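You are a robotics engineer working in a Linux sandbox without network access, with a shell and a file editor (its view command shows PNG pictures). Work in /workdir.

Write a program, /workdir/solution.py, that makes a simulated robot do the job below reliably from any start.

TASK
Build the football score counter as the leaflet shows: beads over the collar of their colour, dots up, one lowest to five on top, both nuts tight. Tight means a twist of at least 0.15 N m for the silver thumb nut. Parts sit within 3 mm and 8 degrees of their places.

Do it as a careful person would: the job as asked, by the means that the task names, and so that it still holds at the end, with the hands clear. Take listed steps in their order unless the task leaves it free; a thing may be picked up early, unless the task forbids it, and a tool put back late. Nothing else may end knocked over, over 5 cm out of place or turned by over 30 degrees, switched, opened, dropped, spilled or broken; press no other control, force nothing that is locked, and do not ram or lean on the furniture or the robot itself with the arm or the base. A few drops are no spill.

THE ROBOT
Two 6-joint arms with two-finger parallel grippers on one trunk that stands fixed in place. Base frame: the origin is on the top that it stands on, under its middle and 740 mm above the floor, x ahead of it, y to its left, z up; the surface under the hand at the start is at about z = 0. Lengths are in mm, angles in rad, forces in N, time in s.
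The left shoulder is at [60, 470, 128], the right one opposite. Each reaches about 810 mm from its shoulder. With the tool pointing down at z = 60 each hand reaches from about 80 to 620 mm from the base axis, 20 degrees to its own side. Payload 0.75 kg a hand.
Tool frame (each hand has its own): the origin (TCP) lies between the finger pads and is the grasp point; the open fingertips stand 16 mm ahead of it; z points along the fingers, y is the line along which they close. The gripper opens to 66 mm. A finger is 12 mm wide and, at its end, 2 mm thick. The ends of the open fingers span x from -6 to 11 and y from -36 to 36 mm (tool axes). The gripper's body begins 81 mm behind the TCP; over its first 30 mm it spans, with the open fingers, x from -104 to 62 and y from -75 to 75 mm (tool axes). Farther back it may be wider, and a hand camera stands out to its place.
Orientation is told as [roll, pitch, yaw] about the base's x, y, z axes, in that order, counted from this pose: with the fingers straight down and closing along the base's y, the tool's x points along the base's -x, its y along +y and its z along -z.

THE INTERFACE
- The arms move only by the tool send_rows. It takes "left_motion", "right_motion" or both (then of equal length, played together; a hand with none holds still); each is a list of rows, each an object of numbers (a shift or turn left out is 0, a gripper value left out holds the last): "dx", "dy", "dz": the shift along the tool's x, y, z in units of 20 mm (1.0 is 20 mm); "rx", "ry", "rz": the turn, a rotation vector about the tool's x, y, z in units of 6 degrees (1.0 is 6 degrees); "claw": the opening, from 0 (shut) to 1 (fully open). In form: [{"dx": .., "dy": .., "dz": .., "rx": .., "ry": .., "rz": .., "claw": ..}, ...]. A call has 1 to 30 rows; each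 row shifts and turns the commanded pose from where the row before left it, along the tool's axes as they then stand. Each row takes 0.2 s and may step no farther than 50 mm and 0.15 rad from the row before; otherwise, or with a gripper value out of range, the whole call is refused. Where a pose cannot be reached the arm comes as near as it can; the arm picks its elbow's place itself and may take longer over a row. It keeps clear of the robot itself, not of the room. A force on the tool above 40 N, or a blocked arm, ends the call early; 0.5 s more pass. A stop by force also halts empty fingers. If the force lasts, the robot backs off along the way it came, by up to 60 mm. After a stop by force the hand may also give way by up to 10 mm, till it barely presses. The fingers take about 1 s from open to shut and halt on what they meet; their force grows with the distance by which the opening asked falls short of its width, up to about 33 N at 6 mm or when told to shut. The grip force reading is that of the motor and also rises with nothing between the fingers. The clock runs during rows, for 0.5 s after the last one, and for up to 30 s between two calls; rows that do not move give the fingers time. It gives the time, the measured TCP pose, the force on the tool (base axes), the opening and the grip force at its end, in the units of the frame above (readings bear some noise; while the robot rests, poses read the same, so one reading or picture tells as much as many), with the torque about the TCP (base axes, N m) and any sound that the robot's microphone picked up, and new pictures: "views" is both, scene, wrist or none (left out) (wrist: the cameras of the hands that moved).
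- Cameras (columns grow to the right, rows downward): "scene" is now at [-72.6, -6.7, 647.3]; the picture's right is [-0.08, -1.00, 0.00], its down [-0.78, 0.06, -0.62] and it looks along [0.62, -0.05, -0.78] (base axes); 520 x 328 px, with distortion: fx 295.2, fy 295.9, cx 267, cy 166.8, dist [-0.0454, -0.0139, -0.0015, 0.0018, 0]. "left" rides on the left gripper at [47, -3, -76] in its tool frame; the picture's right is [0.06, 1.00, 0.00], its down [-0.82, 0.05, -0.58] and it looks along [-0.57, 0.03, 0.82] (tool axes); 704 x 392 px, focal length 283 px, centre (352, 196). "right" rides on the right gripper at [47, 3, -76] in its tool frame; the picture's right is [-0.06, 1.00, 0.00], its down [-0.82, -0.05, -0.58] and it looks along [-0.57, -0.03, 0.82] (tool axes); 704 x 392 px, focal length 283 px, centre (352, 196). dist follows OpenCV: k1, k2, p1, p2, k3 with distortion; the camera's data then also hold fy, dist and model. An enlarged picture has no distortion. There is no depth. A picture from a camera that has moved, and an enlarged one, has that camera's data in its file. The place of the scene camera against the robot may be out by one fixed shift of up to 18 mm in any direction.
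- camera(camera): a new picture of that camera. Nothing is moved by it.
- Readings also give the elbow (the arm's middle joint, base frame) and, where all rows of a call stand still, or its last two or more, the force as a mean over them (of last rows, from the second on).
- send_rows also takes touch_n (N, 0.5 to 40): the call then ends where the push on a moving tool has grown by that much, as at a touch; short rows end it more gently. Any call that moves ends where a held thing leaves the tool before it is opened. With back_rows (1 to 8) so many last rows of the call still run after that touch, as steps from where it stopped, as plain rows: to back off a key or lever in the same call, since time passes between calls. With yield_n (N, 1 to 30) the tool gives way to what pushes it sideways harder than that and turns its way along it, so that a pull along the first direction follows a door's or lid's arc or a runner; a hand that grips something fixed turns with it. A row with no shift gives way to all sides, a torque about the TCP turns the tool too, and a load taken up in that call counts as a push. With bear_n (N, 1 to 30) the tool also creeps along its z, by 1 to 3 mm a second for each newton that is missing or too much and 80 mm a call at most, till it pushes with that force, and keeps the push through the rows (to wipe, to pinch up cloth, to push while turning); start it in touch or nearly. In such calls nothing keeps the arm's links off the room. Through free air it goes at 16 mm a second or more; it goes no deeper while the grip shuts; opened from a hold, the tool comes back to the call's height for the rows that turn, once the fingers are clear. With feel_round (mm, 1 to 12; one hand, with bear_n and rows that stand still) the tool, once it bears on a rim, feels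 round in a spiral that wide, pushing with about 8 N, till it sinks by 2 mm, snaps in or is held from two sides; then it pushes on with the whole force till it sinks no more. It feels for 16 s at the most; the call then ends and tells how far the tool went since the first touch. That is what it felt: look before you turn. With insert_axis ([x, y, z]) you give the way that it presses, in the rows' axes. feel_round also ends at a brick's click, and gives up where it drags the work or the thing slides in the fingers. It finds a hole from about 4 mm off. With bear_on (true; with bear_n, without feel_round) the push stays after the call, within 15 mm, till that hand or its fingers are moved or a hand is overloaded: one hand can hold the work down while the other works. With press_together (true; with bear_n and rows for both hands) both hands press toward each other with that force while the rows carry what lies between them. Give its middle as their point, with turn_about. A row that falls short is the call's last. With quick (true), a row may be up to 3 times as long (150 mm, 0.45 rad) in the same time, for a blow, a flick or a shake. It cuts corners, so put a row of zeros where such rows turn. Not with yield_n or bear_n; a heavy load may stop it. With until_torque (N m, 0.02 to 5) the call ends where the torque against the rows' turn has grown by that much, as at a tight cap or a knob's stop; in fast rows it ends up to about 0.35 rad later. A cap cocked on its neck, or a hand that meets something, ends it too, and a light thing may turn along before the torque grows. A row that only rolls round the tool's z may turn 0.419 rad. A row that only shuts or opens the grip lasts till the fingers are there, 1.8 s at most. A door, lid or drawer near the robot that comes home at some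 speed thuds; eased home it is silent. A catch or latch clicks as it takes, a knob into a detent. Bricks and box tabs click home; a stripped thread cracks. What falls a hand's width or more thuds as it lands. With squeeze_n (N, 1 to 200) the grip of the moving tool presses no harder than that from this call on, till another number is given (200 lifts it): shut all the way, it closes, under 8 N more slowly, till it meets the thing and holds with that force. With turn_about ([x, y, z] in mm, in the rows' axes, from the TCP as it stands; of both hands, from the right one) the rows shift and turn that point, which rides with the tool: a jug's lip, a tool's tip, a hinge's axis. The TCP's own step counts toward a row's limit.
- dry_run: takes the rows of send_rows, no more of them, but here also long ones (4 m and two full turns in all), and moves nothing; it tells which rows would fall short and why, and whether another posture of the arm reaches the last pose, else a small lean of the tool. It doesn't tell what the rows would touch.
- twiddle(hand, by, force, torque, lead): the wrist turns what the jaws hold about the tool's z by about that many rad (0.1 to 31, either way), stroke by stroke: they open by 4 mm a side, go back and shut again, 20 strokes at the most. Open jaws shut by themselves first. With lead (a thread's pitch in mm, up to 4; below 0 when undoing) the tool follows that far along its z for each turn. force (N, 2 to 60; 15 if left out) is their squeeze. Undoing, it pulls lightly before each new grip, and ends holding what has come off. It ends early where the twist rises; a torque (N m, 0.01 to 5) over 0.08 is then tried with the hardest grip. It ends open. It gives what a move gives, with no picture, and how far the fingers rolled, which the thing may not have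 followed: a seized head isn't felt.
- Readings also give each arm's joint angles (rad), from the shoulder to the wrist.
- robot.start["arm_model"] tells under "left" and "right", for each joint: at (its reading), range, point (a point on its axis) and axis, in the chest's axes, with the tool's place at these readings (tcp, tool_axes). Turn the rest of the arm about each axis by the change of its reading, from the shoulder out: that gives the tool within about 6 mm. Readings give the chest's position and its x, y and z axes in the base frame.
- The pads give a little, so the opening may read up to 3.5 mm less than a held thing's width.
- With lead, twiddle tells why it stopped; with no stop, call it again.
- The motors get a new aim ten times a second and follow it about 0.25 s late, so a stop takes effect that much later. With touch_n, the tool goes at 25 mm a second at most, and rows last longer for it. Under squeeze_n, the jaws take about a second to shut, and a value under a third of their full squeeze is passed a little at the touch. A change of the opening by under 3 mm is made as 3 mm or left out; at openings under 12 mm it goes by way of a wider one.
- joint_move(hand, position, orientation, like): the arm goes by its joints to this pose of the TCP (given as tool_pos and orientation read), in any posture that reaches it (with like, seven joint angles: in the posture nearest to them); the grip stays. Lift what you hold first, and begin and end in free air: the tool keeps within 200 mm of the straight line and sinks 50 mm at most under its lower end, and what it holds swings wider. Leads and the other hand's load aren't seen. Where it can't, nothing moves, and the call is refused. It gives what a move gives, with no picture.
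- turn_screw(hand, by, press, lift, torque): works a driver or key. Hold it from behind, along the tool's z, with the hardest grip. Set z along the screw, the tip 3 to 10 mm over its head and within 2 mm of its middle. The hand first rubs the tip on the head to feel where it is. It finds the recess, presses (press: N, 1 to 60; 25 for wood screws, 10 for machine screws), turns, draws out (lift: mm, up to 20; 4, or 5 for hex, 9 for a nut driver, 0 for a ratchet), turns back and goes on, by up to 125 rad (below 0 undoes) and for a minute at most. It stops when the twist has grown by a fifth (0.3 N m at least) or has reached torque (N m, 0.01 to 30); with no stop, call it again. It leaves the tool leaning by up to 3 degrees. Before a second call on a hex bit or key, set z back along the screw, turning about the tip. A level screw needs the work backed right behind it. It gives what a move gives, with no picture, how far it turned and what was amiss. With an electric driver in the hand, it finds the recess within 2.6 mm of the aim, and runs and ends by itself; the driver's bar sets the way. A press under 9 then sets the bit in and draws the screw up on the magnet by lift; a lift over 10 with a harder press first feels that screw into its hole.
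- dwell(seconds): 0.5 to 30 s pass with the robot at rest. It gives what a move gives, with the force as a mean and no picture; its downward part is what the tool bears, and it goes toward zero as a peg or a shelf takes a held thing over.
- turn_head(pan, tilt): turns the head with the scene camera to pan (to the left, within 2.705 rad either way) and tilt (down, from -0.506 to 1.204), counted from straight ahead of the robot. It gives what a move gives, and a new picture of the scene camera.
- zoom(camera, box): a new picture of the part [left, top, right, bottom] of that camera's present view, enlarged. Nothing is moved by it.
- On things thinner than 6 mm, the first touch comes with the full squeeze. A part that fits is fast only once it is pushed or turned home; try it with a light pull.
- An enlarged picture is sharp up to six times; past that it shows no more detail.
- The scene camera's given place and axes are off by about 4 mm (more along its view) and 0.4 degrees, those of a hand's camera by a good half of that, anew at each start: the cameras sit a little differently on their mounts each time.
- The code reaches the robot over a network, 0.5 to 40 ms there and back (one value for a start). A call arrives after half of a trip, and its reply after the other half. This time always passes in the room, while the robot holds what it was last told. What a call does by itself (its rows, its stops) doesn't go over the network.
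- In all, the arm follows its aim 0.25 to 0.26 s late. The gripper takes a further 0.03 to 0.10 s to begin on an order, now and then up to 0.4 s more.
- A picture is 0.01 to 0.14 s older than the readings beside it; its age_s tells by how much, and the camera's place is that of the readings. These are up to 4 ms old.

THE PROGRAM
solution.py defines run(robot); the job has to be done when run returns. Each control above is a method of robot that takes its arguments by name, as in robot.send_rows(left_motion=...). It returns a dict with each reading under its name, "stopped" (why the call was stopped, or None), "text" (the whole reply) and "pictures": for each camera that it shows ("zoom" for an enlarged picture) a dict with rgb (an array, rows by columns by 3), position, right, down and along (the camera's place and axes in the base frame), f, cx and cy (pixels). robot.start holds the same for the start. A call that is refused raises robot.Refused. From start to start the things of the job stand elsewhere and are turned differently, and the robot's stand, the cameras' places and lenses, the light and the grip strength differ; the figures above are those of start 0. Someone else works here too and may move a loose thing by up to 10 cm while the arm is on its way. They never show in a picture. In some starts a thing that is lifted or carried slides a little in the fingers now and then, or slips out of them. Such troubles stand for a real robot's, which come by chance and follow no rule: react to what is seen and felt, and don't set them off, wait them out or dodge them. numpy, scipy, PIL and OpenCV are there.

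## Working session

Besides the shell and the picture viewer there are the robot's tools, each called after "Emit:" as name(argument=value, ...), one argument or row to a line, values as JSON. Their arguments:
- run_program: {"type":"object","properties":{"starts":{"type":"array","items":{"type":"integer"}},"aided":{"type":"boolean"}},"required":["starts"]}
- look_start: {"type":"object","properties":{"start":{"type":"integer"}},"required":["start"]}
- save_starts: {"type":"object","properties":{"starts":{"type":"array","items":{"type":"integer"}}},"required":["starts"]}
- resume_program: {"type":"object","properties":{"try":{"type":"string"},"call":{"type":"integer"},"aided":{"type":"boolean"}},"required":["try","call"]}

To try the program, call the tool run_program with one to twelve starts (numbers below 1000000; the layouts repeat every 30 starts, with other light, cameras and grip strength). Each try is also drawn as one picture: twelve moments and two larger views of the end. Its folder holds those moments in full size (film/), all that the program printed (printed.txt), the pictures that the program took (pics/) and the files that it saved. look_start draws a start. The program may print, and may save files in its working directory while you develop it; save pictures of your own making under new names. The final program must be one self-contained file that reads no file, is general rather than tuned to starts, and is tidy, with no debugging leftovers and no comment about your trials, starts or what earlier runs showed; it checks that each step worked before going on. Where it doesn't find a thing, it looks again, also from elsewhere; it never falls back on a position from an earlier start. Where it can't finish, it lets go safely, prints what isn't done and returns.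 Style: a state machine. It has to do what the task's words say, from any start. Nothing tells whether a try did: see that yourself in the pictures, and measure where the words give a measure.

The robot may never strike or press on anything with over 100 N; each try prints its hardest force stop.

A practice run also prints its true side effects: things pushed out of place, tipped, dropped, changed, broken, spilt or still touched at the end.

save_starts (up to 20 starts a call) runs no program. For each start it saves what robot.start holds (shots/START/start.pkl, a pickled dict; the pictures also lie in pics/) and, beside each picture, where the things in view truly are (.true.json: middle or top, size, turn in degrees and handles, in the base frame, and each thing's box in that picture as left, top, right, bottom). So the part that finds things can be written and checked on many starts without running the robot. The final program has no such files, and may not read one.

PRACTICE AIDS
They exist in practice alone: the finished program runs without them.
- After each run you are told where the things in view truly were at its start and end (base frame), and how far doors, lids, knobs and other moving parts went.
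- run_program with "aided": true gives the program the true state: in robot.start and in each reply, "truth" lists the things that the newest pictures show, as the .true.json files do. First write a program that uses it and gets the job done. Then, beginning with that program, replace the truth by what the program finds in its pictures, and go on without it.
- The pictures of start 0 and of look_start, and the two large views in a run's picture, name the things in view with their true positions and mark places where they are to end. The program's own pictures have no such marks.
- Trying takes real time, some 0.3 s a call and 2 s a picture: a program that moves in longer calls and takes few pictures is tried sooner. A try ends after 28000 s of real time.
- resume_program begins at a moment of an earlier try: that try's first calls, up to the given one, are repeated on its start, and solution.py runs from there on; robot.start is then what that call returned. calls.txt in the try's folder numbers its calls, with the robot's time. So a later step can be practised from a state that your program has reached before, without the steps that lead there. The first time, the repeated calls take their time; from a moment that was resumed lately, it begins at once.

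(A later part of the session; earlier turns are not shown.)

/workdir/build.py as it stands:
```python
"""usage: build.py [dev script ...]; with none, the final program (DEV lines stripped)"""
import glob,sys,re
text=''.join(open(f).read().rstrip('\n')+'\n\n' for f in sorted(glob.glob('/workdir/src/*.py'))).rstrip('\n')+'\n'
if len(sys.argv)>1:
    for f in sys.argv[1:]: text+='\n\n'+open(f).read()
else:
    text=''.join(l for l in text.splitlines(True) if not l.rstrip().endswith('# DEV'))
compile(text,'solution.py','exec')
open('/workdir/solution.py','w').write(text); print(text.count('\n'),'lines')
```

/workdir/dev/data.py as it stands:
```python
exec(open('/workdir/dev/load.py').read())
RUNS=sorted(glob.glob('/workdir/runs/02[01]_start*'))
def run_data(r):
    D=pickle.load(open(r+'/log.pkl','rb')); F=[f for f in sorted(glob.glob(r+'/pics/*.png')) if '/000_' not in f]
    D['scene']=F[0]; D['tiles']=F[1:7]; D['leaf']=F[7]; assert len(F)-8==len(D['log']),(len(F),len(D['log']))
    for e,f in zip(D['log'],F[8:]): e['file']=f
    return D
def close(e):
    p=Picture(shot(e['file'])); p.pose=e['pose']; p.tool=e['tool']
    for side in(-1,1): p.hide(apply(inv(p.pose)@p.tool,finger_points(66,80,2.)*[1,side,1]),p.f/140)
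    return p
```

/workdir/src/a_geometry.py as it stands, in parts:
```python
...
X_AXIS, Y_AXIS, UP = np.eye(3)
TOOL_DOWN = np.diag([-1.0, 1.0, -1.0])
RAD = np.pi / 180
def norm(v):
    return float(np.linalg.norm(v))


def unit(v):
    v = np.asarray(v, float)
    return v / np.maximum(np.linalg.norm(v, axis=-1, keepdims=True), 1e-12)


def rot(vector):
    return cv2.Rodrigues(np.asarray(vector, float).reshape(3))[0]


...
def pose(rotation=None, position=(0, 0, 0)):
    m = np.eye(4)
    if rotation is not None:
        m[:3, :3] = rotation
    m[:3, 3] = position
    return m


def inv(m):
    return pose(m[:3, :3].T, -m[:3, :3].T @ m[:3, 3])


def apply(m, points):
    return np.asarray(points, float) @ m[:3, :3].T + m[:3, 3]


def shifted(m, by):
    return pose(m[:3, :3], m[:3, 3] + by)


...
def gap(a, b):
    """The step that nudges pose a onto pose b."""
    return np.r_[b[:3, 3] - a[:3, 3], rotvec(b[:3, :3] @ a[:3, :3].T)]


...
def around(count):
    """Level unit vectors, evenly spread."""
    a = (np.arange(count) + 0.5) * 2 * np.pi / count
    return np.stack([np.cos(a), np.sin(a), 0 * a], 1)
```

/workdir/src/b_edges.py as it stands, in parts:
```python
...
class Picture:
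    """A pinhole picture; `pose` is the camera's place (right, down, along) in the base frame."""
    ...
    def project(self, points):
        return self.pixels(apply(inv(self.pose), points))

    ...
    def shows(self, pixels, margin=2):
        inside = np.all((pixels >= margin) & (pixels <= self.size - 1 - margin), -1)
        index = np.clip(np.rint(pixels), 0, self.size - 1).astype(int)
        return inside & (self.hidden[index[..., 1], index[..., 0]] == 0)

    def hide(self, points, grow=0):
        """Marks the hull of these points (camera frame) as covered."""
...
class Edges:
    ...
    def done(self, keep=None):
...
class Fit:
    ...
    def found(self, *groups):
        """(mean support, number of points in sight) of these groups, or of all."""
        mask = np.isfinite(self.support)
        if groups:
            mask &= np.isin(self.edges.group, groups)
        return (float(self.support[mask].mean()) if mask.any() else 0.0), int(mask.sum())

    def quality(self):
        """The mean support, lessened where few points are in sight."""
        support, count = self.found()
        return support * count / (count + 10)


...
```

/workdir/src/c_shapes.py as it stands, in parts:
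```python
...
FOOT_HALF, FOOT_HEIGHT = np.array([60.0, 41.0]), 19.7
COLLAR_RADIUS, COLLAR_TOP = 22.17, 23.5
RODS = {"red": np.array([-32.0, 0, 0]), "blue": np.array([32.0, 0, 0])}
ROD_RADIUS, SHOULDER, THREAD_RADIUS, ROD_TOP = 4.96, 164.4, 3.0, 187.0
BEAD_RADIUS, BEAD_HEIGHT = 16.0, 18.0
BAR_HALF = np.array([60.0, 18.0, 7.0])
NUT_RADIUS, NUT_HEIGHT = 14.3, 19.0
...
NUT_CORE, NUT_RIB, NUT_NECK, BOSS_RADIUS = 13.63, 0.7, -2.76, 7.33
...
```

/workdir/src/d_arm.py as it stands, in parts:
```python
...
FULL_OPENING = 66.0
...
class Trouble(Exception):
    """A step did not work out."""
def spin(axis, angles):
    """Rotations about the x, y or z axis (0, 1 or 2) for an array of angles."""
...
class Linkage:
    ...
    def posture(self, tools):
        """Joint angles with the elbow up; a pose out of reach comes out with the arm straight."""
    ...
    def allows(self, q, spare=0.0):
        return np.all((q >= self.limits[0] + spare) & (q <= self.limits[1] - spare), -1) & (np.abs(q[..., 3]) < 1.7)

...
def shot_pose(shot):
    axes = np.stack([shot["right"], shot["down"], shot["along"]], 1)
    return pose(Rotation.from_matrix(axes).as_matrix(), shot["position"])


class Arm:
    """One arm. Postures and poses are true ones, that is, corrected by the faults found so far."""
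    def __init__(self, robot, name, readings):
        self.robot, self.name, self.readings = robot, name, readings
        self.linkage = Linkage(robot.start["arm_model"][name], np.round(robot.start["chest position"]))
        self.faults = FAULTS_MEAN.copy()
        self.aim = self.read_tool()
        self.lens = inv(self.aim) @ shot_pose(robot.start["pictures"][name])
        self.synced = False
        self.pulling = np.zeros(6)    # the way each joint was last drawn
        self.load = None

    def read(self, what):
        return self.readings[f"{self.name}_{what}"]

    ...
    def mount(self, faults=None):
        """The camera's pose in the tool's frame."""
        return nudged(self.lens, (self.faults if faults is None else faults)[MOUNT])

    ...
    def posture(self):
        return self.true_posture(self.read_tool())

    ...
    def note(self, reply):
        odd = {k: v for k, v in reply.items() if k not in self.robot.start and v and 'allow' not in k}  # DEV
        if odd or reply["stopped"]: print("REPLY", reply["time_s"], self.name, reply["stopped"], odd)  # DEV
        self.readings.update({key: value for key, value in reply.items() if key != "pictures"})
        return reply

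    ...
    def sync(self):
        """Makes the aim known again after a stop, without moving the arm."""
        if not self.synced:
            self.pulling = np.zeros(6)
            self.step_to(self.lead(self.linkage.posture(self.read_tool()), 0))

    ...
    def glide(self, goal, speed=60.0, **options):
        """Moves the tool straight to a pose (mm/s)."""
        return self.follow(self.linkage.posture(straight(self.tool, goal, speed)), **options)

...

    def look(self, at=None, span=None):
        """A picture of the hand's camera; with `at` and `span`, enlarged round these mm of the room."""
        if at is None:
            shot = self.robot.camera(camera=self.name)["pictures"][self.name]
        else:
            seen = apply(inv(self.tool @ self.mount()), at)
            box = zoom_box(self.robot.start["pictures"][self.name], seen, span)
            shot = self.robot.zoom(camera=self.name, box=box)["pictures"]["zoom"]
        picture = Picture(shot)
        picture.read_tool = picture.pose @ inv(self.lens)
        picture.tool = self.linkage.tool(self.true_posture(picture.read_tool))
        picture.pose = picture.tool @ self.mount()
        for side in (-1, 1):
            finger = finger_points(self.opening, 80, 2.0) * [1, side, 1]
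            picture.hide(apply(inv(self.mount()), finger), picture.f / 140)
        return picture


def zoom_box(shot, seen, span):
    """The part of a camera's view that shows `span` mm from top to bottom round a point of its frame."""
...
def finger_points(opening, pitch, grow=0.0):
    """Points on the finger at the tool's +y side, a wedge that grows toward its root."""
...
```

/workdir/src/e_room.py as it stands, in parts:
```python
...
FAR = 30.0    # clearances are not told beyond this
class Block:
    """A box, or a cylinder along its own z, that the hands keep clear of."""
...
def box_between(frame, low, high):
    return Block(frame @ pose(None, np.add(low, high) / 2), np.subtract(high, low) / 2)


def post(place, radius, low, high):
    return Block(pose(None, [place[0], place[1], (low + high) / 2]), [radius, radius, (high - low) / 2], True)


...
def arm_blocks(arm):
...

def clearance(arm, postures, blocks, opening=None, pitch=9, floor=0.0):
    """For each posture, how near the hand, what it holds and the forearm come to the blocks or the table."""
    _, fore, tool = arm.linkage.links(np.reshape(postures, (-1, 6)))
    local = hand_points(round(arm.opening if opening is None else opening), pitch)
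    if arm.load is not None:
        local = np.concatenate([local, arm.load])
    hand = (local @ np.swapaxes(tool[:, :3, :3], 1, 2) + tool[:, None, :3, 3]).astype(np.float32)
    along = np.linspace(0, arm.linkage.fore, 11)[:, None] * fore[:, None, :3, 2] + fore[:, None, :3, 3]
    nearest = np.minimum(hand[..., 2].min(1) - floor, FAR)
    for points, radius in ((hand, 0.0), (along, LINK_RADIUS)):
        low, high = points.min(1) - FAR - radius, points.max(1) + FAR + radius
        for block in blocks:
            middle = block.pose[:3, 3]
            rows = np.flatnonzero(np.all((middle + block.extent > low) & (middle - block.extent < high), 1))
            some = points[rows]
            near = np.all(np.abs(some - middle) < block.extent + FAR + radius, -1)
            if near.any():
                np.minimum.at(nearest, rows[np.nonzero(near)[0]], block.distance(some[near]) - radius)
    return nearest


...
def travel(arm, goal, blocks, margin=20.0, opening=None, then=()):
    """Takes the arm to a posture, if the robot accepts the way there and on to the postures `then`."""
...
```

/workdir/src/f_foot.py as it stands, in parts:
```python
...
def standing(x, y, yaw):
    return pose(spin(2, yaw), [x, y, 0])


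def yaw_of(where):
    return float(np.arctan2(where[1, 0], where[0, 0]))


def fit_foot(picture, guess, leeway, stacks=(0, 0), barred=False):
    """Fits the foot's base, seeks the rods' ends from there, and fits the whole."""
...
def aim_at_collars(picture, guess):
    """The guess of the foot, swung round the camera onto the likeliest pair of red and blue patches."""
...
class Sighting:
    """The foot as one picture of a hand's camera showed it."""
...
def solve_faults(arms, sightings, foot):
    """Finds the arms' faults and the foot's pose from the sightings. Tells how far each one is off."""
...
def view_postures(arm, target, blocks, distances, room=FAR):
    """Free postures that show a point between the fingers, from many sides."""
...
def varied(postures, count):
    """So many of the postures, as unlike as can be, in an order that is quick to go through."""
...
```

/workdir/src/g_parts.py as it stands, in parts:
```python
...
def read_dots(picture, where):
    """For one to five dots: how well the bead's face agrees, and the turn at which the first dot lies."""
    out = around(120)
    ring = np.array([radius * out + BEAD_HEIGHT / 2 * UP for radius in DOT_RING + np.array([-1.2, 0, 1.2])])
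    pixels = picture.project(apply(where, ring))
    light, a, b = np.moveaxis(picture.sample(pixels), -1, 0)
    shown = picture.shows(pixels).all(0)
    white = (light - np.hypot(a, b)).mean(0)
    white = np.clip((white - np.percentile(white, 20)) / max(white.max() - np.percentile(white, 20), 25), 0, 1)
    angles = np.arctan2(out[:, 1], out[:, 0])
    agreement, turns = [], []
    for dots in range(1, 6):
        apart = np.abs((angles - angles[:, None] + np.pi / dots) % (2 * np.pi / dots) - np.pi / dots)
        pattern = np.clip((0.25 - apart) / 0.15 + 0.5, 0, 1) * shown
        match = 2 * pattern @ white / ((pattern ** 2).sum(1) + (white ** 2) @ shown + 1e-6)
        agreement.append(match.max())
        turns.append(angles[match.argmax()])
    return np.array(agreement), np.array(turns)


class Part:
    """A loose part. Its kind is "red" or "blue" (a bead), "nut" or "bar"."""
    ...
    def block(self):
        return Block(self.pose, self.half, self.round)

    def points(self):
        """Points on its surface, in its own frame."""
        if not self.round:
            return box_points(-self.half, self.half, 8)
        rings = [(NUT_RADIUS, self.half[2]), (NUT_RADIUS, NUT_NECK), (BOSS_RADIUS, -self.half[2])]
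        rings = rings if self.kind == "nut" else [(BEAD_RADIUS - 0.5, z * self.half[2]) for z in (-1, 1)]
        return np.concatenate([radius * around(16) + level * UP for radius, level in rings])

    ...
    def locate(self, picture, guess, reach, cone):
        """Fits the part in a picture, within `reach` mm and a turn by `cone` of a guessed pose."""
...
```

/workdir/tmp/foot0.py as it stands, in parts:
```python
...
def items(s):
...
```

```bash
cd /workdir && python - <<'E'
p='src/g_parts.py'; s=open(p).read()
s=s.replace('''    white = (light - np.hypot(a, b)).mean(0)
    white = np.clip((white - np.percentile(white, 20)) / max(white.max() - np.percentile(white, 20), 25), 0, 1)
''','''    white = ndimage.white_tophat((light - np.hypot(a, b)).mean(0), 17, mode="wrap")
    white = np.clip(white / max(0.8 * white.max(), 20), 0, 1)
''')
open(p,'w').write(s)
p='src/d_arm.py'; s=open(p).read()
s=s.replace('''        self.load = None

''','''        self.part, self.hold = None, None    # what it holds, and that part's pose in the tool's frame

''')
s=s.replace('''    def look(self, at=None, span=None):
''','''    def grip(self, opening, **options):
        """Sets the fingers (mm), and waits for them."""
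        self.sync()
        rows = [{"claw": float(np.clip(opening / FULL_OPENING, 0, 1))}, {}]
        reply = self.note(self.robot.send_rows(**{f"{self.name}_motion": rows}, **options))
        self.synced = not reply["stopped"]

    def look(self, at=None, span=None):
''')
s=s.replace('''        for side in (-1, 1):
            finger = finger_points(self.opening, 80, 2.0) * [1, side, 1]
            picture.hide(apply(inv(self.mount()), finger), picture.f / 140)
        return picture
''','''        self.cover(picture)
        return picture

    def cover(self, picture, part=False):
        """Marks what the fingers, or else the part between them, hide in a picture of the hand's camera."""
        fingers = [finger_points(self.opening, 80, 2.0) * [1, side, 1] for side in (-1, 1)]
        for body in [apply(self.hold, 1.1 * self.part.points())] if part else fingers:
            picture.hide(apply(inv(self.mount()), body), picture.f / 140)
''')
open(p,'w').write(s)
p='src/e_room.py'; s=open(p).read()
s=s.replace('''def clearance(arm, postures, blocks, opening=None, pitch=9, floor=0.0):
''','''def clearance(arm, postures, blocks, opening=None, pitch=9, floor=0.0, laden=True):
''')
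s=s.replace('''    if arm.load is not None:
        local = np.concatenate([local, arm.load])
''','''    if arm.part and laden:
        local = np.concatenate([local, apply(arm.hold, arm.part.points())])
''')
open(p,'w').write(s)
open('src/h_plans.py','w').write('''
# ---------------------------------------------------------------- the room, and plans for the hands

HOVER, LIFT = 55.0, 45.0
SPARE = 14.0    # by so much the fingers open wider than a part


class Room:
    """What is known of the table: the counter as far as it is built, the loose parts and all else."""

    def __init__(self, arms):
        self.arms, self.foot = arms, None
        self.stacks, self.barred, self.nuts = dict.fromkeys(RODS, 0), False, []
        self.parts, self.boards, self.others = [], [], []
        self.body = [post((0, 0), 60, 0, 700)] + [post(arm.linkage.shoulder, radius, 0, height) for arm in arms
                                                  for radius, height in ((70, 170), (120, 22))]

    def rod(self, colour, height=0.0):
        return apply(self.foot, RODS[colour] + UP * height)

    def pile(self, colour):
        return COLLAR_TOP + self.stacks[colour] * BEAD_HEIGHT

    def counter(self):
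        blocks = [box_between(self.foot, np.r_[-FOOT_HALF, 0], np.r_[FOOT_HALF, COLLAR_TOP])]
        for colour in RODS:
            blocks += [post(self.rod(colour), ROD_RADIUS, 0, ROD_TOP), post(self.rod(colour), BEAD_RADIUS, 0, self.pile(colour))]
        if self.barred:
            blocks.append(Block(self.foot @ pose(None, UP * (SHOULDER + BAR_HALF[2])), BAR_HALF))
        top = SHOULDER + 2 * BAR_HALF[2]
        return blocks + [post(self.rod(colour), NUT_RADIUS, top, top + NUT_HEIGHT) for colour in self.nuts]

    def things(self, arm, but=None):
        """All that an arm keeps clear of, except for the boards and the part `but`."""
        other = [block for a in self.arms if a is not arm for block in arm_blocks(a)]
        return self.body + other + self.others + self.counter() + [p.block() for p in self.parts if p is not but]

    def blocks(self, arm, but=None):
        return self.things(arm, but) + self.boards


def plain_hold(part, lean, depth):
    """The part's pose between the fingers, with the tool leant about the line along which they close."""
    turn = spin(1, lean) @ TOOL_DOWN
    waist = UP * (NUT_HEIGHT / 2 + NUT_NECK) / 2 * (part.kind == "nut")
    return pose(turn, UP * depth - turn @ waist)


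def round_about(part, where, hold, count=24):
    """The tool's poses that have the part at `where`, whichever way it is turned about its axis."""
    count = count if part.round else 2
    spins = np.tile(np.eye(4), (count, 1, 1))
    spins[:, :3, :3] = spin(2, np.arange(count) * 2 * np.pi / count)
    return where @ spins @ inv(hold)


def moved(tools, by):
    tools = np.array(tools)
    tools[..., :3, 3] += by
    return tools


def strain(arm, postures):
    """A cost of postures that grows near the joints' limits and the singular postures."""
    spare = np.minimum(postures - arm.linkage.limits[0], arm.linkage.limits[1] - postures)
    return (12 * (0.35 - spare).clip(0)).sum(-1) + 0.6 * np.abs(postures[..., 3]) + 0.5 * np.abs(postures[..., 5])


def grasp_costs(room, arm, part, tools):
    """The cost of taking a part with the tool at each of these poses; infinite where it cannot be done."""
    stages = np.stack([moved(tools, -back * tools[:, :3, 2]) for back in (0, 12, 30, HOVER)] + [moved(tools, LIFT * UP)], 1)
    postures = arm.linkage.posture(stages)
    costs = np.where(arm.linkage.allows(postures, 0.02).all(1), strain(arm, postures[:, 0]), np.inf)
    for blocks, floor, used, least, ample in ((room.boards, 0.0, 1, 1.5, 4), (room.things(arm, part), -FAR, 5, 3, 14)):
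        rows = np.flatnonzero(np.isfinite(costs))
        if len(rows):
            free = clearance(arm, postures[rows, :used], blocks, part.width + SPARE, floor=floor, laden=False)
            free = free.reshape(len(rows), -1).min(1)
            costs[rows] += np.where(free < least, np.inf, (ample - free).clip(0))
    return costs


def seat(room, part, colour, bottom):
    """The pose of a part that is on its rod, or for the bar on both, with its underside at this height."""
    return room.foot @ pose(None, (RODS[colour] if part.round else 0) + UP * (bottom + part.half[2]))


def fitting_costs(room, arm, part, colour, hold):
    """The tool's poses that have a held part just over its rod, their costs, and how low its underside can go."""
    tools = round_about(part, seat(room, part, colour, ROD_TOP), hold)
    end = {"bar": SHOULDER, "nut": SHOULDER + 2 * BAR_HALF[2]}.get(part.kind, room.pile(colour))
    levels = np.r_[ROD_TOP + 14, np.linspace(ROD_TOP, end, int((ROD_TOP - end) / 6) + 2)]
    postures = arm.linkage.posture(np.stack([moved(tools, UP * (level - ROD_TOP)) for level in levels], 1))
    fine = np.logical_and.accumulate(arm.linkage.allows(postures, 0.02), 1)
    room_left = np.zeros(fine.shape)
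    if fine.any():
        room_left[fine] = clearance(arm, postures[fine], room.things(arm, part), part.width + 8, laden=False)
    reached = np.logical_and.accumulate(room_left >= 3.5, 1).sum(1)
    lowest = levels[(reached - 1).clip(0)]
    needed = max(end, SHOULDER - 2 * BEAD_HEIGHT) + 1e-6
    costs = strain(arm, postures[:, 1]) + 0.3 * (lowest - end) + 0.5 * (15 - room_left[:, :2].min(1)).clip(0)
    return tools, np.where(lowest <= needed, costs, np.inf), lowest


def sight_postures(room, arm, colours, near):
    """Postures close to `near`, the best first, from which the camera sees the ends of these rods past the hand."""
    start = arm.linkage.tool(near)
    tip = np.mean([room.rod(colour, ROD_TOP) for colour in colours], 0)
    ahead, side = unit(start[:3, 0] * [1, 1, 0]), unit(start[:3, 1] * [1, 1, 0])
    tools = [moved(pose(rot(lean * RAD * side), tip) @ pose(None, -tip) @ start, -back * ahead + aside * side + rise * UP)
             for lean in (-20, 0, 20) for back in (0, 15, 30, 45, 65) for aside in (-45, -25, 0, 25, 45) for rise in (12, 30, 55)]
    postures = arm.linkage.posture(tools)
    postures = postures[arm.linkage.allows(postures, 0.02)]
    picture = Picture(arm.robot.start["pictures"][arm.name])
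    arm.cover(picture)
    if arm.part:
        arm.cover(picture, part=True)
    marks = np.array([[room.rod(colour, z) + 6 * out for z in (SHOULDER - 10, SHOULDER, ROD_TOP) for out in around(6)]
                      for colour in colours])
    corners = apply(room.foot, [(x, y, FOOT_HEIGHT) for x in (-55, 0, 55) for y in (-38, 38)])
    costs = []
    for q, tool in zip(postures, arm.linkage.tool(postures)):
        picture.pose = tool @ arm.mount()
        ends = picture.shows(picture.project(marks), 12).mean(1)
        costs.append(6 * norm(q - near) - 10 * ends.max() - 4 * ends.mean() - 1.5 * picture.shows(picture.project(corners)).mean())
    postures = postures[np.argsort(costs)[:30]]
    return postures[clearance(arm, postures, room.blocks(arm)) >= 8] if len(postures) else postures
''')
E
cat > dev/common.py <<'E'
import pickle,os,time
np.set_printoptions(precision=1,suppress=True,linewidth=190)
NUM=['one','two','three','four','five']
def F(m): return np.r_[m[:3],m[3:]/RAD]
class Dev:
    def __init__(s,robot):
        s.robot=robot; s.rd={k:v for k,v in robot.start.items() if k!='pictures'}
        s.arms=[Arm(robot,h,s.rd) for h in('left','right')]; s.T={}; s.room=Room(s.arms); s.see(robot.start)
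    def see(s,r):
        for t in r.get('truth',[]):
            if 'yaw' not in t: t=dict(t,yaw=0,tilt=0,size=[200,200,40])
            s.T[t['name']+('L' if 'nut' in t['name'] and t['centre'][1]>0 else '')]=t
    def fill(s):
        R=s.room
        for n,t in s.T.items():
            c=np.array(t['centre']); W=pose(spin(2,t['yaw']*RAD),c)
            if 'foot' in n and 'ball' not in n: R.foot=s.true_foot=standing(c[0],c[1],t['yaw']*RAD)
            elif 'leaflet' in n: R.others.append(Block(W@pose(spin(0,-27*RAD),[0,-96+67+18,133-10-133]),[210,20,155]))
            elif 'board' in n: R.boards.append(Block(pose(W[:3,:3],[c[0],c[1],4]),[110,95,4]))
            elif 'number' in n: R.parts.append(Part(n.split()[0],W,NUM.index(n.split()[2])+1)); R.parts[-1].tilt=t['tilt']
            elif 'nut' in n or 'end bar' in n: R.parts.append(Part('nut' if 'nut' in n else 'bar',W)); R.parts[-1].tilt=t['tilt']
            else: R.others.append(Block(W,np.array(t['size'])/2))
    def park(s,arm,first=False):
        q=arm.linkage.posture(pose(TOOL_DOWN,[280,430*np.sign(arm.linkage.shoulder[1]),250]))
        travel(arm,q,[post((300,0),300,0,185)] if first else s.room.blocks(arm),20)
    def begin(s):
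        for a in s.arms: s.park(a,True)
        r=s.robot.turn_head(pan=0,tilt=1.0); s.see(r); s.scene=r['pictures']['scene']; s.fill()
    def calibrate(s,arms=None):
        S=[]; R=s.room
        for arm in arms or s.arms:
            B=R.blocks(arm)
            for q in varied(view_postures(arm,R.foot[:3,3]+70*UP,B,(260,)),5):
                try: travel(arm,q,B,28)
                except Trouble as e: print(e); continue
                pic=arm.look(); fit=fit_foot(pic,aim_at_collars(pic,R.foot),[20,20,20,.05,.05,.1])
                if fit.found()[0]<.45: print('poor',fit.found()); continue
                S.append(Sighting(arm,pic,fit)); R.foot,off=solve_faults(s.arms,S,R.foot)
            s.park(arm)
        print('cal',off,round(s.rd['time_s']))
        M=R.foot@inv(s.true_foot)
        for p in R.parts+R.boards+R.others: p.pose=M@p.pose
        sc=Picture(s.scene)
        for p in R.parts:
            if p.tilt:
                pic=s.zoom(p.centre,10); p.pose=pose(p.locate(pic,p.pose,24,np.pi if p.kind not in RODS else .9).pose[:3,:3],p.centre)
                if p.kind=='bar' and p.pose[2,2]<0: p.pose=p.pose@pose(spin(0,np.pi))
    def zoom(s,at,span):
        return Picture(s.robot.zoom(camera='scene',box=zoom_box(s.scene,apply(inv(shot_pose(s.scene)),at),span))['pictures']['zoom'])
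    def choose(s,part,colour,arms,leans):
        best=(np.inf,)
        for arm in arms:
            for lean in leans:
                fc=fitting_costs(s.room,arm,part,colour,plain_hold(part,lean*RAD,10))[1].min()
                if not np.isfinite(fc): continue
                for depth in (9,11,13):
                    H=plain_hold(part,lean*RAD,depth); X=round_about(part,part.pose,H); c=grasp_costs(s.room,arm,part,X)+fc+abs(lean)*.1+(depth-9)*.7
                    if c.min()<best[0]: best=(c.min(),arm,lean,depth,X[c.argmin()])
        if len(best)==1: raise Trouble('no grasp')
        return best[1:]
    def pick(s,part,arm,lean,depth,X,**sq):
        R=s.room; H=plain_hold(part,lean*RAD,depth)
        travel(arm,arm.linkage.posture(moved(X,-HOVER*X[:3,2])),R.blocks(arm),20,part.width+SPARE)
        fit=part.locate(arm.look(part.centre,60 if part.round else 140),part.pose,12,.4)
        if fit.quality()<.4: raise Trouble('not there %.2f'%fit.quality())
        part.pose=fit.pose
        XX=round_about(part,part.pose,H,360); X=XX[np.argmax([np.trace(x[:3,:3].T@X[:3,:3]) for x in XX])]
        arm.glide(moved(X,-12*X[:3,2])); m0=gap(arm.tool,moved(X,-12*X[:3,2]))
        arm.glide(X,30); m1=gap(arm.tool,X)
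        arm.grip(0,**sq); m2=gap(arm.tool,X); op=arm.opening
        arm.hold=inv(arm.tool)@part.pose; arm.part=part; R.parts.remove(part)
        r=arm.glide(moved(arm.tool,LIFT*UP))
        print(f'{part} {arm.name} lean {lean} d{depth} q{fit.quality():.2f} miss',m0[:3],m1[:3],m2[:3],f'open {op:.1f} {arm.opening:.1f} f{arm.read("grasp_force"):.0f}',r or '')
        if arm.opening<part.width-5: raise Trouble('missed')
        s.in_hand(arm)
    def in_hand(s,arm):
        part=arm.part; g=arm.tool@arm.hold; pic=arm.look(g[:3,3],55) if part.round else arm.look()
        fit=part.locate(pic,g,7,.35); H=inv(pic.tool)@fit.pose
        print('  hold',H[:3,3],'moved',H[:3,3]-arm.hold[:3,3],'axis',H[:2,2]/RAD,'q%.2f'%fit.quality()); arm.hold=H
    def sight(s,arm,colours,near):
        R=s.room; Q=sight_postures(R,arm,colours,near); travel(arm,Q[0],R.blocks(arm),20)
        if arm.part: s.in_hand(arm)
        pic=arm.look()
        if arm.part: arm.cover(pic,True)
        fit=fit_foot(pic,R.foot,[4,4,1,.004,.004,.04],tuple(R.stacks.values()),R.barred)
        d=[apply(fit.pose,RODS[c]+ROD_TOP*UP)-R.rod(c,ROD_TOP) for c in colours]
        print('  foot',*d,'sup',[(round(a,2),b) for a,b in(fit.found('tip'),fit.found('box','collar'))])
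        tip=np.mean([RODS[c] for c in colours],0)+ROD_TOP*UP
        f=standing(0,0,yaw_of(fit.pose)); R.foot=shifted(f,(apply(fit.pose,tip)-apply(f,tip))*[1,1,0])
    def over(s,arm,colour,cols=None):
        R=s.room; part=arm.part
        X,c,low=fitting_costs(R,arm,part,colour,arm.hold); k=c.argmin(); X0=X[k]
        if not np.isfinite(c[k]): raise Trouble('no fit pose')
        s.sight(arm,cols or [colour],arm.linkage.posture(X0))
        XX=round_about(part,seat(R,part,colour,ROD_TOP),arm.hold,360)
        return XX[np.argmax([np.trace(x[:3,:3].T@X0[:3,:3]) for x in XX])],low[k]
    def where(s,arm,colour):
        """underside of the held part against the rod, by the readings"""
        p=apply(arm.tool@arm.hold,-arm.part.half[2]*UP); return p-seat(s.room,arm.part,colour,-arm.part.half[2])[:3,3]
E
cat > dev/exp4.py <<'E'
def bead(d,colour,n,release,arms,leans=(0,12,-12,24,-24,36),bias=0):
    R=d.room; part=[p for p in R.parts if p.kind==colour and p.dots==n][0]
    arm,lean,depth,X=d.choose(part,colour,arms,leans); d.pick(part,arm,lean,depth,X)
    X,low=d.over(arm,colour); log=[]; X=moved(X,[bias,0,0]); low=max(low,release)
    at=lambda z:moved(X,UP*(z-ROD_TOP))
    arm.glide(at(ROD_TOP+12)); log.append(d.where(arm,colour))
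    for z in(172,150,low):
        r=arm.glide(at(z),25 if z>140 else 40); log.append(d.where(arm,colour))
        if r: print(r)
        if log[-1][2]>z+6: print('STALL',arm.read('wrist_force')); break
    print('  down',*log)
    arm.grip(part.width+9); arm.part=None; R.stacks[colour]+=1
    arm.glide(at(ROD_TOP+14)); d.park(arm); d.zoom(R.foot[:3,3]+90*UP,200); print('  t',round(d.rd['time_s']))
def run(robot):
    d=Dev(robot); d.begin(); d.calibrate(); s=int(os.getcwd().split('start')[-1])
    rel={62:145,63:120,64:0,65:0}[s]
    for n in(1,2):
        for c in RODS:
            try: bead(d,c,n,rel,d.arms,bias=1.5*(s==65)*n)
            except Trouble as e: print('TROUBLE',c,n,e); return
E
python build.py dev/common.py dev/exp4.py && python tmp/p1.py close | tail -6
```

```text
1385 lines
start37 silver thumb nut d [ 3.13  1.16 -0.58] tilt 5/0 q 0.71 hole 0.67 None
red mean [ 0.84  0.94  0.42 -0.08  0.32  0.98] sd [0.07 0.04 0.64 0.51 0.04 0.  ] min [ 0.59  0.8  -0.3  -1.72  0.25  0.97]
bar mean [0.65 0.69 0.37 0.63 0.71 0.  ] sd [0.07 0.07 0.85 0.71 0.12 0.  ] min [ 0.56  0.53 -0.8  -0.37  0.54  0.  ]
nut mean [ 0.67  0.8   0.57 -0.28  2.09  0.  ] sd [0.08 0.2  1.39 0.7  0.22 0.  ] min [ 0.44  0.   -0.89 -1.43  1.79  0.  ]
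blue mean [0.77 0.93 0.68 0.02 0.33 0.98] sd [0.08 0.03 0.74 0.67 0.04 0.  ] min [ 0.58  0.86 -0.27 -2.1   0.27  0.96]
```

Emit:
run_program(
  starts=[62,63,64,65],
  aided=true,
)

```text
start 62: the program ran to its end; ended at 84 s after 37 calls; force stops 0; side effects: none; picture: runs/022_start62/film.png
truly, at the start (base frame, mm): score counter foot middle [302.0, 8.0, 94.0], turned -21.0 degrees; red number one bead middle [286.0, 156.0, 17.0], turned 135.0 degrees; red number two bead middle [255.0, 312.0, 17.0], turned -80.0 degrees; red number three bead middle [335.0, 230.0, 17.0], turned -90.0 degrees; red number four bead middle [335.0, 300.0, 17.0], turned -90.0 degrees; red number five bead middle [270.0, 230.0, 17.0], turned -90.0 degrees; blue number one bead middle [434.0, -180.0, 14.0], turned 102.0 degrees; blue number two bead middle [431.0, -117.0, 15.0], turned 44.0 degrees; blue number three bead middle [306.0, -91.0, 17.0], turned -141.0 degrees; blue number four bead middle [354.0, -171.0, 17.0], turned 135.0 degrees; blue number five bead middle [277.0, -201.0, 17.0], turned 164.0 degrees; counter end bar middle [440.0, 314.0, 14.0], turned -158.0 degrees; silver thumb nut middle [448.0, 131.0, 10.0], turned -60.0 degrees; silver thumb nut middle [294.0, -284.0, 18.0], turned 82.0 degrees; red bead board middle [330.0, 230.0, 8.0], turned -90.0 degrees; blue bead board middle [330.0, -190.0, 4.0], turned -90.0 degrees
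truly, at the end (base frame, mm): score counter foot middle [302.0, 8.0, 94.0], turned -21.0 degrees; red number one bead middle [372.0, 167.0, 17.0], turned 158.0 degrees; red number two bead middle [255.0, 312.0, 17.0], turned -80.0 degrees; red number three bead middle [335.0, 230.0, 17.0], turned -90.0 degrees; red number four bead middle [335.0, 300.0, 17.0], turned -90.0 degrees; red number five bead middle [270.0, 230.0, 17.0], turned -90.0 degrees; blue number one bead middle [434.0, -180.0, 14.0], turned 102.0 degrees; blue number two bead middle [431.0, -117.0, 15.0], turned 44.0 degrees; blue number three bead middle [306.0, -91.0, 17.0], turned -141.0 degrees; blue number four bead middle [354.0, -171.0, 17.0], turned 135.0 degrees; blue number five bead middle [277.0, -201.0, 17.0], turned 164.0 degrees; counter end bar middle [440.0, 314.0, 14.0], turned -158.0 degrees; silver thumb nut middle [448.0, 131.0, 10.0], turned -60.0 degrees; silver thumb nut middle [294.0, -284.0, 18.0], turned 82.0 degrees; red bead board middle [330.0, 230.0, 8.0], turned -90.0 degrees; table football ball middle [384.0, -358.0, 22.0], turned 125.0 degrees
cal [0.7 0.4 2.6 1.  0.5 0.7 0.9 0.8 0.6 1.3] 67
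REPLY 82.2 left None {'left_mean force': [0.66, 0.41, 3.32], 'right_mean force': [2.85, 0.6, -0.61]}
the red bead 1 left lean 36 d13 q0.76 miss [-0.7 -0.2 -2.3] [-1.   0.1 -3.1] [ 0.2  0.5 -1.4] open 0.0 0.0 f25 
TROUBLE red 1 missed

start 63: the program ran to its end; ended at 209 s after 105 calls; force stops 0; side effects: none; picture: runs/022_start63/film.png
truly, at the start (base frame, mm): score counter foot middle [305.0, 89.0, 94.0], turned -88.0 degrees; red number one bead middle [186.0, 194.0, 17.0], turned 21.0 degrees; red number two bead middle [197.0, 376.0, 17.0], turned -166.0 degrees; red number three bead middle [307.0, 323.0, 17.0], turned -19.0 degrees; red number four bead middle [366.0, 198.0, 17.0], turned 51.0 degrees; red number five bead middle [206.0, 251.0, 17.0], turned -139.0 degrees; blue number one bead middle [177.0, -253.0, 17.0], turned -21.0 degrees; blue number two bead middle [301.0, -184.0, 17.0], turned 67.0 degrees; blue number three bead middle [212.0, -184.0, 17.0], turned 54.0 degrees; blue number four bead middle [316.0, -109.0, 17.0], turned -10.0 degrees; blue number five bead middle [361.0, -182.0, 17.0], turned 171.0 degrees; counter end bar middle [382.0, 297.0, 15.0], turned 90.0 degrees; silver thumb nut middle [435.0, 229.0, 10.0], turned 106.0 degrees; silver thumb nut middle [351.0, -59.0, 18.0], turned 115.0 degrees; blue bead board middle [273.0, -155.0, 4.0], turned -95.0 degrees; red bead board middle [280.0, 280.0, 8.0], turned -90.0 degrees
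truly, at the end (base frame, mm): score counter foot middle [305.0, 89.0, 94.0], turned -88.0 degrees; red number one bead middle [305.0, 121.0, 34.0], turned 66.0 degrees; red number two bead middle [304.0, 121.0, 52.0], turned -89.0 degrees; red number three bead middle [307.0, 323.0, 17.0], turned -19.0 degrees; red number four bead middle [365.0, 198.0, 17.0], turned 51.0 degrees; red number five bead middle [205.0, 251.0, 17.0], turned -139.0 degrees; blue number one bead middle [307.0, 58.0, 34.0], turned -78.0 degrees; blue number two bead middle [307.0, 58.0, 52.0], turned 12.0 degrees; blue number three bead middle [212.0, -185.0, 17.0], turned 54.0 degrees; blue number four bead middle [315.0, -109.0, 17.0], turned -10.0 degrees; blue number five bead middle [361.0, -183.0, 17.0], turned 171.0 degrees; counter end bar middle [383.0, 297.0, 15.0], turned 90.0 degrees; silver thumb nut middle [435.0, 229.0, 10.0], turned 106.0 degrees; silver thumb nut middle [350.0, -59.0, 18.0], turned 115.0 degrees; table football ball middle [299.0, -347.0, 22.0], turned 92.0 degrees; small ball dish middle [299.0, -347.0, 10.0], turned -88.0 degrees
.6 0.6 1.  0.7 0.8 0.6 1.  0.9 0.3] 69
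REPLY 82.5 left None {'left_mean force': [-3.4, 4.28, 3.6], 'right_mean force': [4.34, 1.18, 1.05]}
the red bead 1 left lean 36 d13 q0.82 miss [ 0.1 -1.7  1. ] [-1. -1.  0.] [-2.   0.5 -0. ] open 29.9 29.9 f33 
  hold [-2.3 -0.3 14.1] moved [-2.   1.9  0.9] axis [-33.2  -0.3] q0.85
  hold [-2.2 -0.3 14. ] moved [ 0.1 -0.  -0. ] axis [-33.1  -0.3] q0.84
  foot [-0.9 -0.3 -0.6] sup [(0.81, 50), (0.95, 15)]
  down [  1.5   0.2 196.8] [ -0.9   0.  172.3] [  0.   -0.2 151. ] [  0.5  -0.7 118.9]
REPLY 97.8 left None {'left_mean force': [-0.64, -0.91, -0.13], 'right_mean force': [2.92, 0.71, 0.5], 'heard': 'thud'}
  t 104
REPLY 116.7 right None {'left_mean force': [4.22, -1.0, 0.52], 'right_mean force': [4.93, 2.09, 7.57]}
the blue bead 1 right lean 36 d13 q0.79 miss [-0.8 -1.4  0.1] [-1.2 -0.9 -0.7] [-1.  -2.3 -0.4] open 30.9 30.9 f33 
  hold [-0.6 -0.6 13.4] moved [-0.7 -3.3  0. ] axis [-33.5   1.1] q0.81
  hold [-0.4 -0.6 13.3] moved [ 0.2  0.  -0.1] axis [-33.4   0.9] q0.82
  foot [ 1.   0.3 -0.7] sup [(0.78, 50), (0.87, 13)]
  down [ -3.3  -1.6 200.8] [  0.4  -0.1 176.4] [  0.8  -0.8 153.3] [  0.6  -0.3 123.6]
REPLY 131.7 right None {'left_mean force': [2.69, -0.88, 0.13], 'right_mean force': [2.26, 2.18, 4.62]}
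  t 139
REPLY 151.2 left None {'left_mean force': [3.62, 1.39, 5.61], 'right_mean force': [5.37, 1.42, 0.95]}
the red bead 2 left lean 24 d13 q0.77 miss [-0.3 -0.6  1.1] [-0.  -1.3  0.8] [-0.  -0.5  1.3] open 30.8 30.8 f33 
  hold [-1.4 -0.2 12.1] moved [-0.5 -0.6  0.1] axis [-23.1   0. ] q0.86
  hold [-1.2 -0.2 12. ] moved [ 0.2  0.  -0.1] axis [-23.   -0.3] q0.80
  foot [ 0.3  0.1 -0.7] sup [(0.8, 50), (0.91, 34)]
  down [  1.1   0.8 199.1] [  2.    0.4 173. ] [  0.2  -1.1 152. ] [  0.1  -1.3 122.2]
REPLY 168.0 left None {'left_mean force': [-1.54, 0.91, -1.11], 'right_mean force': [2.98, 0.65, 0.27]}
  t 174
REPLY 186.5 right None {'left_mean force': [3.59, -0.87, 0.76], 'right_mean force': [3.4, 1.12, 5.22]}
the blue bead 2 right lean 36 d13 q0.78 miss [-1.2  1.4 -0.3] [-0.6 -0.4 -1.1] [-0.2 -0.5 -0.8] open 29.9 29.9 f33 
  hold [ 0.  -0.6 13.6] moved [-0.3 -1.2 -0.2] axis [-33.5   0. ] q0.84
  hold [ 0.2 -0.6 13.4] moved [ 0.2  0.  -0.2] axis [-33.4  -0.2] q0.83
  foot [ 0.   0.1 -0.7] sup [(0.77, 52), (0.9, 5)]
  down [ -0.6  -0.6 201.7] [  1.6  -0.1 172.6] [  1.2   0.5 155.6] [  1.    0.8 123.7]
REPLY 201.1 right None {'left_mean force': [2.09, -0.45, 0.0], 'right_mean force': [1.95, 2.74, 4.46]}
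  t 208

start 64: the program ran to its end; ended at 229 s after 104 calls; force stops 0; side effects: none; picture: runs/022_start64/film.png
truly, at the start (base frame, mm): score counter foot middle [255.0, -45.0, 94.0], turned -99.0 degrees; red number one bead middle [235.0, 116.0, 17.0], turned -147.0 degrees; red number two bead middle [232.0, 289.0, 17.0], turned -144.0 degrees; red number three bead middle [351.0, 64.0, 15.0], turned 112.0 degrees; red number four bead middle [424.0, 254.0, 9.0], turned 58.0 degrees; red number five bead middle [202.0, 211.0, 17.0], turned 41.0 degrees; blue number one bead middle [237.0, -210.0, 17.0], turned 151.0 degrees; blue number two bead middle [310.0, -177.0, 17.0], turned -21.0 degrees; blue number three bead middle [249.0, -358.0, 14.0], turned -13.0 degrees; blue number four bead middle [377.0, -343.0, 17.0], turned 81.0 degrees; blue number five bead middle [378.0, -223.0, 17.0], turned 175.0 degrees; counter end bar middle [379.0, 166.0, 18.0], turned -167.0 degrees; silver thumb nut middle [409.0, 91.0, 10.0], turned 58.0 degrees; silver thumb nut middle [342.0, -283.0, 18.0], turned -164.0 degrees; blue bead board middle [293.0, -239.0, 4.0], turned -88.0 degrees; table football ball middle [405.0, -459.0, 22.0], turned 91.0 degrees
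truly, at the end (base frame, mm): score counter foot middle [255.0, -45.0, 94.0], turned -99.0 degrees; red number one bead middle [261.0, -13.0, 34.0], turned -98.0 degrees; red number two bead middle [261.0, -13.0, 52.0], turned 29.0 degrees; red number three bead middle [351.0, 64.0, 15.0], turned 111.0 degrees; red number four bead middle [424.0, 254.0, 9.0], turned 58.0 degrees; red number five bead middle [202.0, 211.0, 17.0], turned 41.0 degrees; blue number one bead middle [250.0, -76.0, 34.0], turned 83.0 degrees; blue number two bead middle [250.0, -77.0, 52.0], turned -85.0 degrees; blue number three bead middle [249.0, -358.0, 14.0], turned -13.0 degrees; blue number four bead middle [377.0, -343.0, 17.0], turned 81.0 degrees; blue number five bead middle [378.0, -223.0, 17.0], turned 175.0 degrees; counter end bar middle [380.0, 166.0, 18.0], turned -167.0 degrees; silver thumb nut middle [409.0, 91.0, 10.0], turned 58.0 degrees; silver thumb nut middle [342.0, -283.0, 18.0], turned -164.0 degrees; red-striped towel middle [346.0, 421.0, 20.0], its own corners [[441.0, 498.0, 2.0], [374.0, 413.0, 1.0], [283.0, 343.0, 1.0], [299.0, 530.0, 1.0]], 24% lying open; table football ball middle [405.0, -459.0, 22.0], turned 91.0 degrees
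cal [0.4 0.9 1.  1.6 0.8 1.  0.5 0.8 0.6 1.1] 66
REPLY 82.3 left None {'left_mean force': [6.29, -2.28, 10.14], 'right_mean force': [3.93, 1.05, -0.56]}
the red bead 1 left lean 36 d9 q0.82 miss [-1.1 -0.  -0.9] [-1.9  1.3 -3.5] [-1.4  0.2 -3.7] open 30.1 30.1 f33 
  hold [ 0.6 -0.1 12.3] moved [-0.3 -0.2 -0.5] axis [-33.3  -0. ] q0.82
  hold [ 0.6 -0.1 12.4] moved [-0.   0.   0.1] axis [-32.8  -0.1] q0.81
  foot [-0.3 -0.3  0.1] sup [(0.81, 66), (0.8, 4)]
  down [  0.3   0.7 200.8] [ -0.1  -0.3 174.2] [  0.6   0.7 150.8] [ 0.8  0.5 54.4]
REPLY 98.5 left None {'left_mean force': [-2.31, 3.11, 2.14], 'right_mean force': [2.89, 0.67, -0.08]}
  t 108
REPLY 121.7 right None {'left_mean force': [3.55, -0.85, 0.89], 'right_mean force': [-0.65, -1.66, 5.21]}
the blue bead 1 right lean 36 d13 q0.74 miss [ 0.7  0.5 -1.1] [-0.1  0.2 -2.1] [ 0.6 -0.  -1.8] open 30.1 30.1 f33 
  hold [ 1.7  0.2 13.9] moved [ 0.3  0.3 -0.2] axis [-33.6  -0. ] q0.74
  hold [ 1.7  0.2 14. ] moved [-0.   0.   0.1] axis [-33.5  -0.3] q0.79
  foot [ 0.2  0.8 -0.2] sup [(0.8, 50), (0.96, 14)]
  down [ -1.8  -2.  198.6] [  0.3  -1.9 172.5] [ -0.4  -1.  151.9] [-0.5  0.5 49.6]
REPLY 138.7 right None {'left_mean force': [2.02, -0.28, -0.05], 'right_mean force': [0.56, -1.03, 3.74]}
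  t 147
REPLY 158.4 left None {'left_mean force': [-0.69, -5.55, 15.09], 'right_mean force': [5.37, 1.23, 0.63]}
the red bead 2 left lean 36 d9 q0.79 miss [ 1.8  0.7 -0.4] [ 2.8  3.3 -3.3] [-0.8  2.2 -3.5] open 30.8 30.6 f33 
  hold [-0.2 -0.2 13.2] moved [-0.8 -2.1  0.4] axis [-33.6  -0.2] q0.84
  hold [-0.7 -0.1 13.6] moved [-0.5  0.   0.4] axis [-33.5  -0.3] q0.83
  foot [-0.7 -1.2 -0.4] sup [(0.83, 60), (0.87, 5)]
  down [ -2.6   0.7 200.5] [ -0.9   0.1 173.7] [  0.4   1.6 151.7] [ 1.3  0.5 49.4]
REPLY 180.4 left None {'left_mean force': [1.57, -1.98, 3.79], 'right_mean force': [2.48, 0.67, 0.19]}
  t 190
REPLY 203.0 right None {'left_mean force': [4.18, -1.28, 0.78], 'right_mean force': [-0.04, -1.14, 4.94]}
the blue bead 2 right lean 36 d13 q0.78 miss [ 0.1 -0.6 -3.1] [-0.8 -0.4 -2.9] [ 0.3 -0.2 -2. ] open 30.8 30.8 f33 
  hold [ 1.9  0.2 14.3] moved [ 0.5  0.1 -0.1] axis [-33.6   0. ] q0.82
  hold [ 1.8  0.2 14.3] moved [-0.  0.  0.] axis [-33.4  -0.1] q0.83
  foot [ 0.4  1.5 -0.3] sup [(0.75, 50), (0.96, 10)]
  down [ -0.8   0.1 199.8] [  0.7  -0.6 174.7] [ -0.2  -0.8 152.4] [ 0.1 -1.2 49.4]
REPLY 220.5 right None {'left_mean force': [2.48, -0.48, 0.11], 'right_mean force': [-1.33, -2.23, 2.27]}
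  t 229

start 65: the program ran to its end; ended at 202 s after 100 calls; force stops 0; side effects: none; picture: runs/022_start65/film.png
truly, at the start (base frame, mm): score counter foot middle [320.0, -90.0, 94.0], turned 162.0 degrees; red number one bead middle [279.0, 44.0, 17.0], turned -63.0 degrees; red number two bead middle [244.0, 222.0, 17.0], turned 28.0 degrees; red number three bead middle [328.0, 148.0, 17.0], turned -135.0 degrees; red number four bead middle [335.0, 200.0, 17.0], turned -90.0 degrees; red number five bead middle [252.0, 126.0, 17.0], turned 101.0 degrees; blue number one bead middle [437.0, -213.0, 13.0], turned -71.0 degrees; blue number two bead middle [433.0, -270.0, 14.0], turned 1.0 degrees; blue number three bead middle [260.0, -258.0, 17.0], turned 150.0 degrees; blue number four bead middle [332.0, -241.0, 17.0], turned 87.0 degrees; blue number five bead middle [327.0, -312.0, 17.0], turned 13.0 degrees; counter end bar middle [444.0, 205.0, 16.0], turned -132.0 degrees; silver thumb nut middle [387.0, 111.0, 18.0], turned -122.0 degrees; silver thumb nut middle [271.0, -345.0, 18.0], turned -167.0 degrees; red bead board middle [330.0, 130.0, 8.0], turned -90.0 degrees; score counter leaflet middle [601.0, -101.0, 133.0], turned -96.0 degrees
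truly, at the end (base frame, mm): score counter foot middle [320.0, -90.0, 94.0], turned 162.0 degrees; red number one bead middle [352.0, -100.0, 34.0], turned -108.0 degrees; red number two bead middle [351.0, -100.0, 52.0], turned 84.0 degrees; red number three bead middle [328.0, 148.0, 17.0], turned -135.0 degrees; red number four bead middle [335.0, 200.0, 17.0], turned -90.0 degrees; red number five bead middle [252.0, 126.0, 17.0], turned 101.0 degrees; blue number one bead middle [290.0, -80.0, 34.0], turned 11.0 degrees; blue number two bead middle [289.0, -80.0, 52.0], turned 55.0 degrees; blue number three bead middle [260.0, -258.0, 17.0], turned 150.0 degrees; blue number four bead middle [332.0, -241.0, 17.0], turned 87.0 degrees; blue number five bead middle [327.0, -312.0, 17.0], turned 13.0 degrees; counter end bar middle [444.0, 205.0, 16.0], turned -132.0 degrees; silver thumb nut middle [387.0, 111.0, 18.0], turned -122.0 degrees; silver thumb nut middle [271.0, -345.0, 18.0], turned -167.0 degrees; table football ball middle [412.0, -490.0, 22.0], turned 75.0 degrees; red-striped towel middle [396.0, 371.0, 20.0], its own corners [[491.0, 448.0, 2.0], [424.0, 363.0, 1.0], [333.0, 293.0, 1.0], [349.0, 480.0, 1.0]], 24% lying open
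 0.7 0.4 0.7 0.3 0.8] 66
REPLY 80.6 right None {'left_mean force': [1.59, -0.05, -0.12], 'right_mean force': [-3.92, -8.53, 1.86]}
the red bead 1 right lean 0 d11 q0.78 miss [ 0.7 -0.7 -5.5] [ 1.1  0.2 -3.8] [ 1.1  1.  -1.4] open 30.2 30.2 f22 
  hold [-0.9  0.2 12.2] moved [ 0.5  0.9 -0.2] axis [0.3 0.1] q0.75
  hold [-0.9  0.1 12.2] moved [ 0. -0. -0.] axis [0.1 0.3] q0.76
  foot [ 0.2 -0.  -0.5] sup [(0.8, 70), (0.93, 108)]
  down [  1.   -1.9 200.5] [  1.6  -1.  169.3] [  0.2  -0.  147.9] [ 0.2  0.2 96.1]
REPLY 96.4 right None {'left_mean force': [1.15, -0.16, 0.06], 'right_mean force': [2.52, 3.29, 4.57]}
  t 103
REPLY 112.9 right None {'left_mean force': [0.72, -0.06, 0.05], 'right_mean force': [-4.47, -3.34, 1.87]}
the blue bead 1 right lean 36 d11 q0.70 miss [ 0.8  0.1 -2.9] [-0.2 -0.4 -3.1] [-0.6 -0.  -1.8] open 31.1 31.1 f21 
  hold [-0.1  0.2 12.4] moved [-1.2  0.2 -0.2] axis [-33.7   0.4] q0.73
  hold [ 0.1  0.2 12.2] moved [ 0.2 -0.  -0.2] axis [-33.8   0.6] q0.80
  foot [-0.5  0.3 -0.4] sup [(0.8, 100), (0.0, 0)]
  down [  0.9  -1.4 198.9] [  0.9  -0.6 172.6] [  0.3  -0.3 151.1] [ 0.1  0.5 53.9]
REPLY 131.2 right None {'left_mean force': [0.23, 0.11, 0.3], 'right_mean force': [1.47, 0.66, 3.37]}
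  t 139
REPLY 151.8 left None {'left_mean force': [3.41, -0.84, 5.33], 'right_mean force': [4.27, 1.31, 0.93]}
the red bead 2 left lean 36 d13 q0.78 miss [-0.5 -0.6 -1.4] [-0.7 -1.3 -1. ] [-0.5 -1.  -1. ] open 30.2 30.2 f21 
  hold [-0.  -0.3 14.2] moved [-0.  -1.1  0. ] axis [-33.7   0. ] q0.81
  hold [ 0.  -0.3 14.4] moved [0.1 0.  0.2] axis [-33.8   0. ] q0.78
  foot [-0.3  1.1 -0.1] sup [(0.77, 98), (0.0, 0)]
STALL [10.5, -15.6, 7.2]
  down [  2.7   1.2 202.7] [  2.8   0.9 175.2] [  1.9   0.  163.5]
REPLY 166.5 left None {'left_mean force': [1.06, -1.64, 0.59], 'right_mean force': [2.51, 0.71, 0.33], 'heard': 'thud'}
  t 173
REPLY 182.2 right None {'left_mean force': [5.15, -0.71, 1.57], 'right_mean force': [2.49, 1.94, 5.88]}
the blue bead 2 right lean 36 d9 q0.78 miss [-0.2  0.3 -2.1] [-0.8  0.2 -1.9] [-0.9  0.9 -1.2] open 31.1 31.1 f21 
  hold [ 0.4  0.1 10.3] moved [-0.7 -0.8  0.3] axis [-33.9  -0.4] q0.78
  hold [ 0.6  0.1 10.2] moved [ 0.1  0.  -0.2] axis [-33.6  -0.4] q0.81
  foot [ 0.1 -1.9 -0.3] sup [(0.78, 100), (0.0, 0)]
STALL [-0.7, 1.3, 15.2]
  down [  3.1  -1.4 199.7] [  2.8  -0.6 173.9] [  1.8   2.6 160.3]
REPLY 196.1 right None {'left_mean force': [2.77, -0.85, 0.8], 'right_mean force': [0.95, 1.32, 6.21], 'heard': 'thud'}
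  t 202
```

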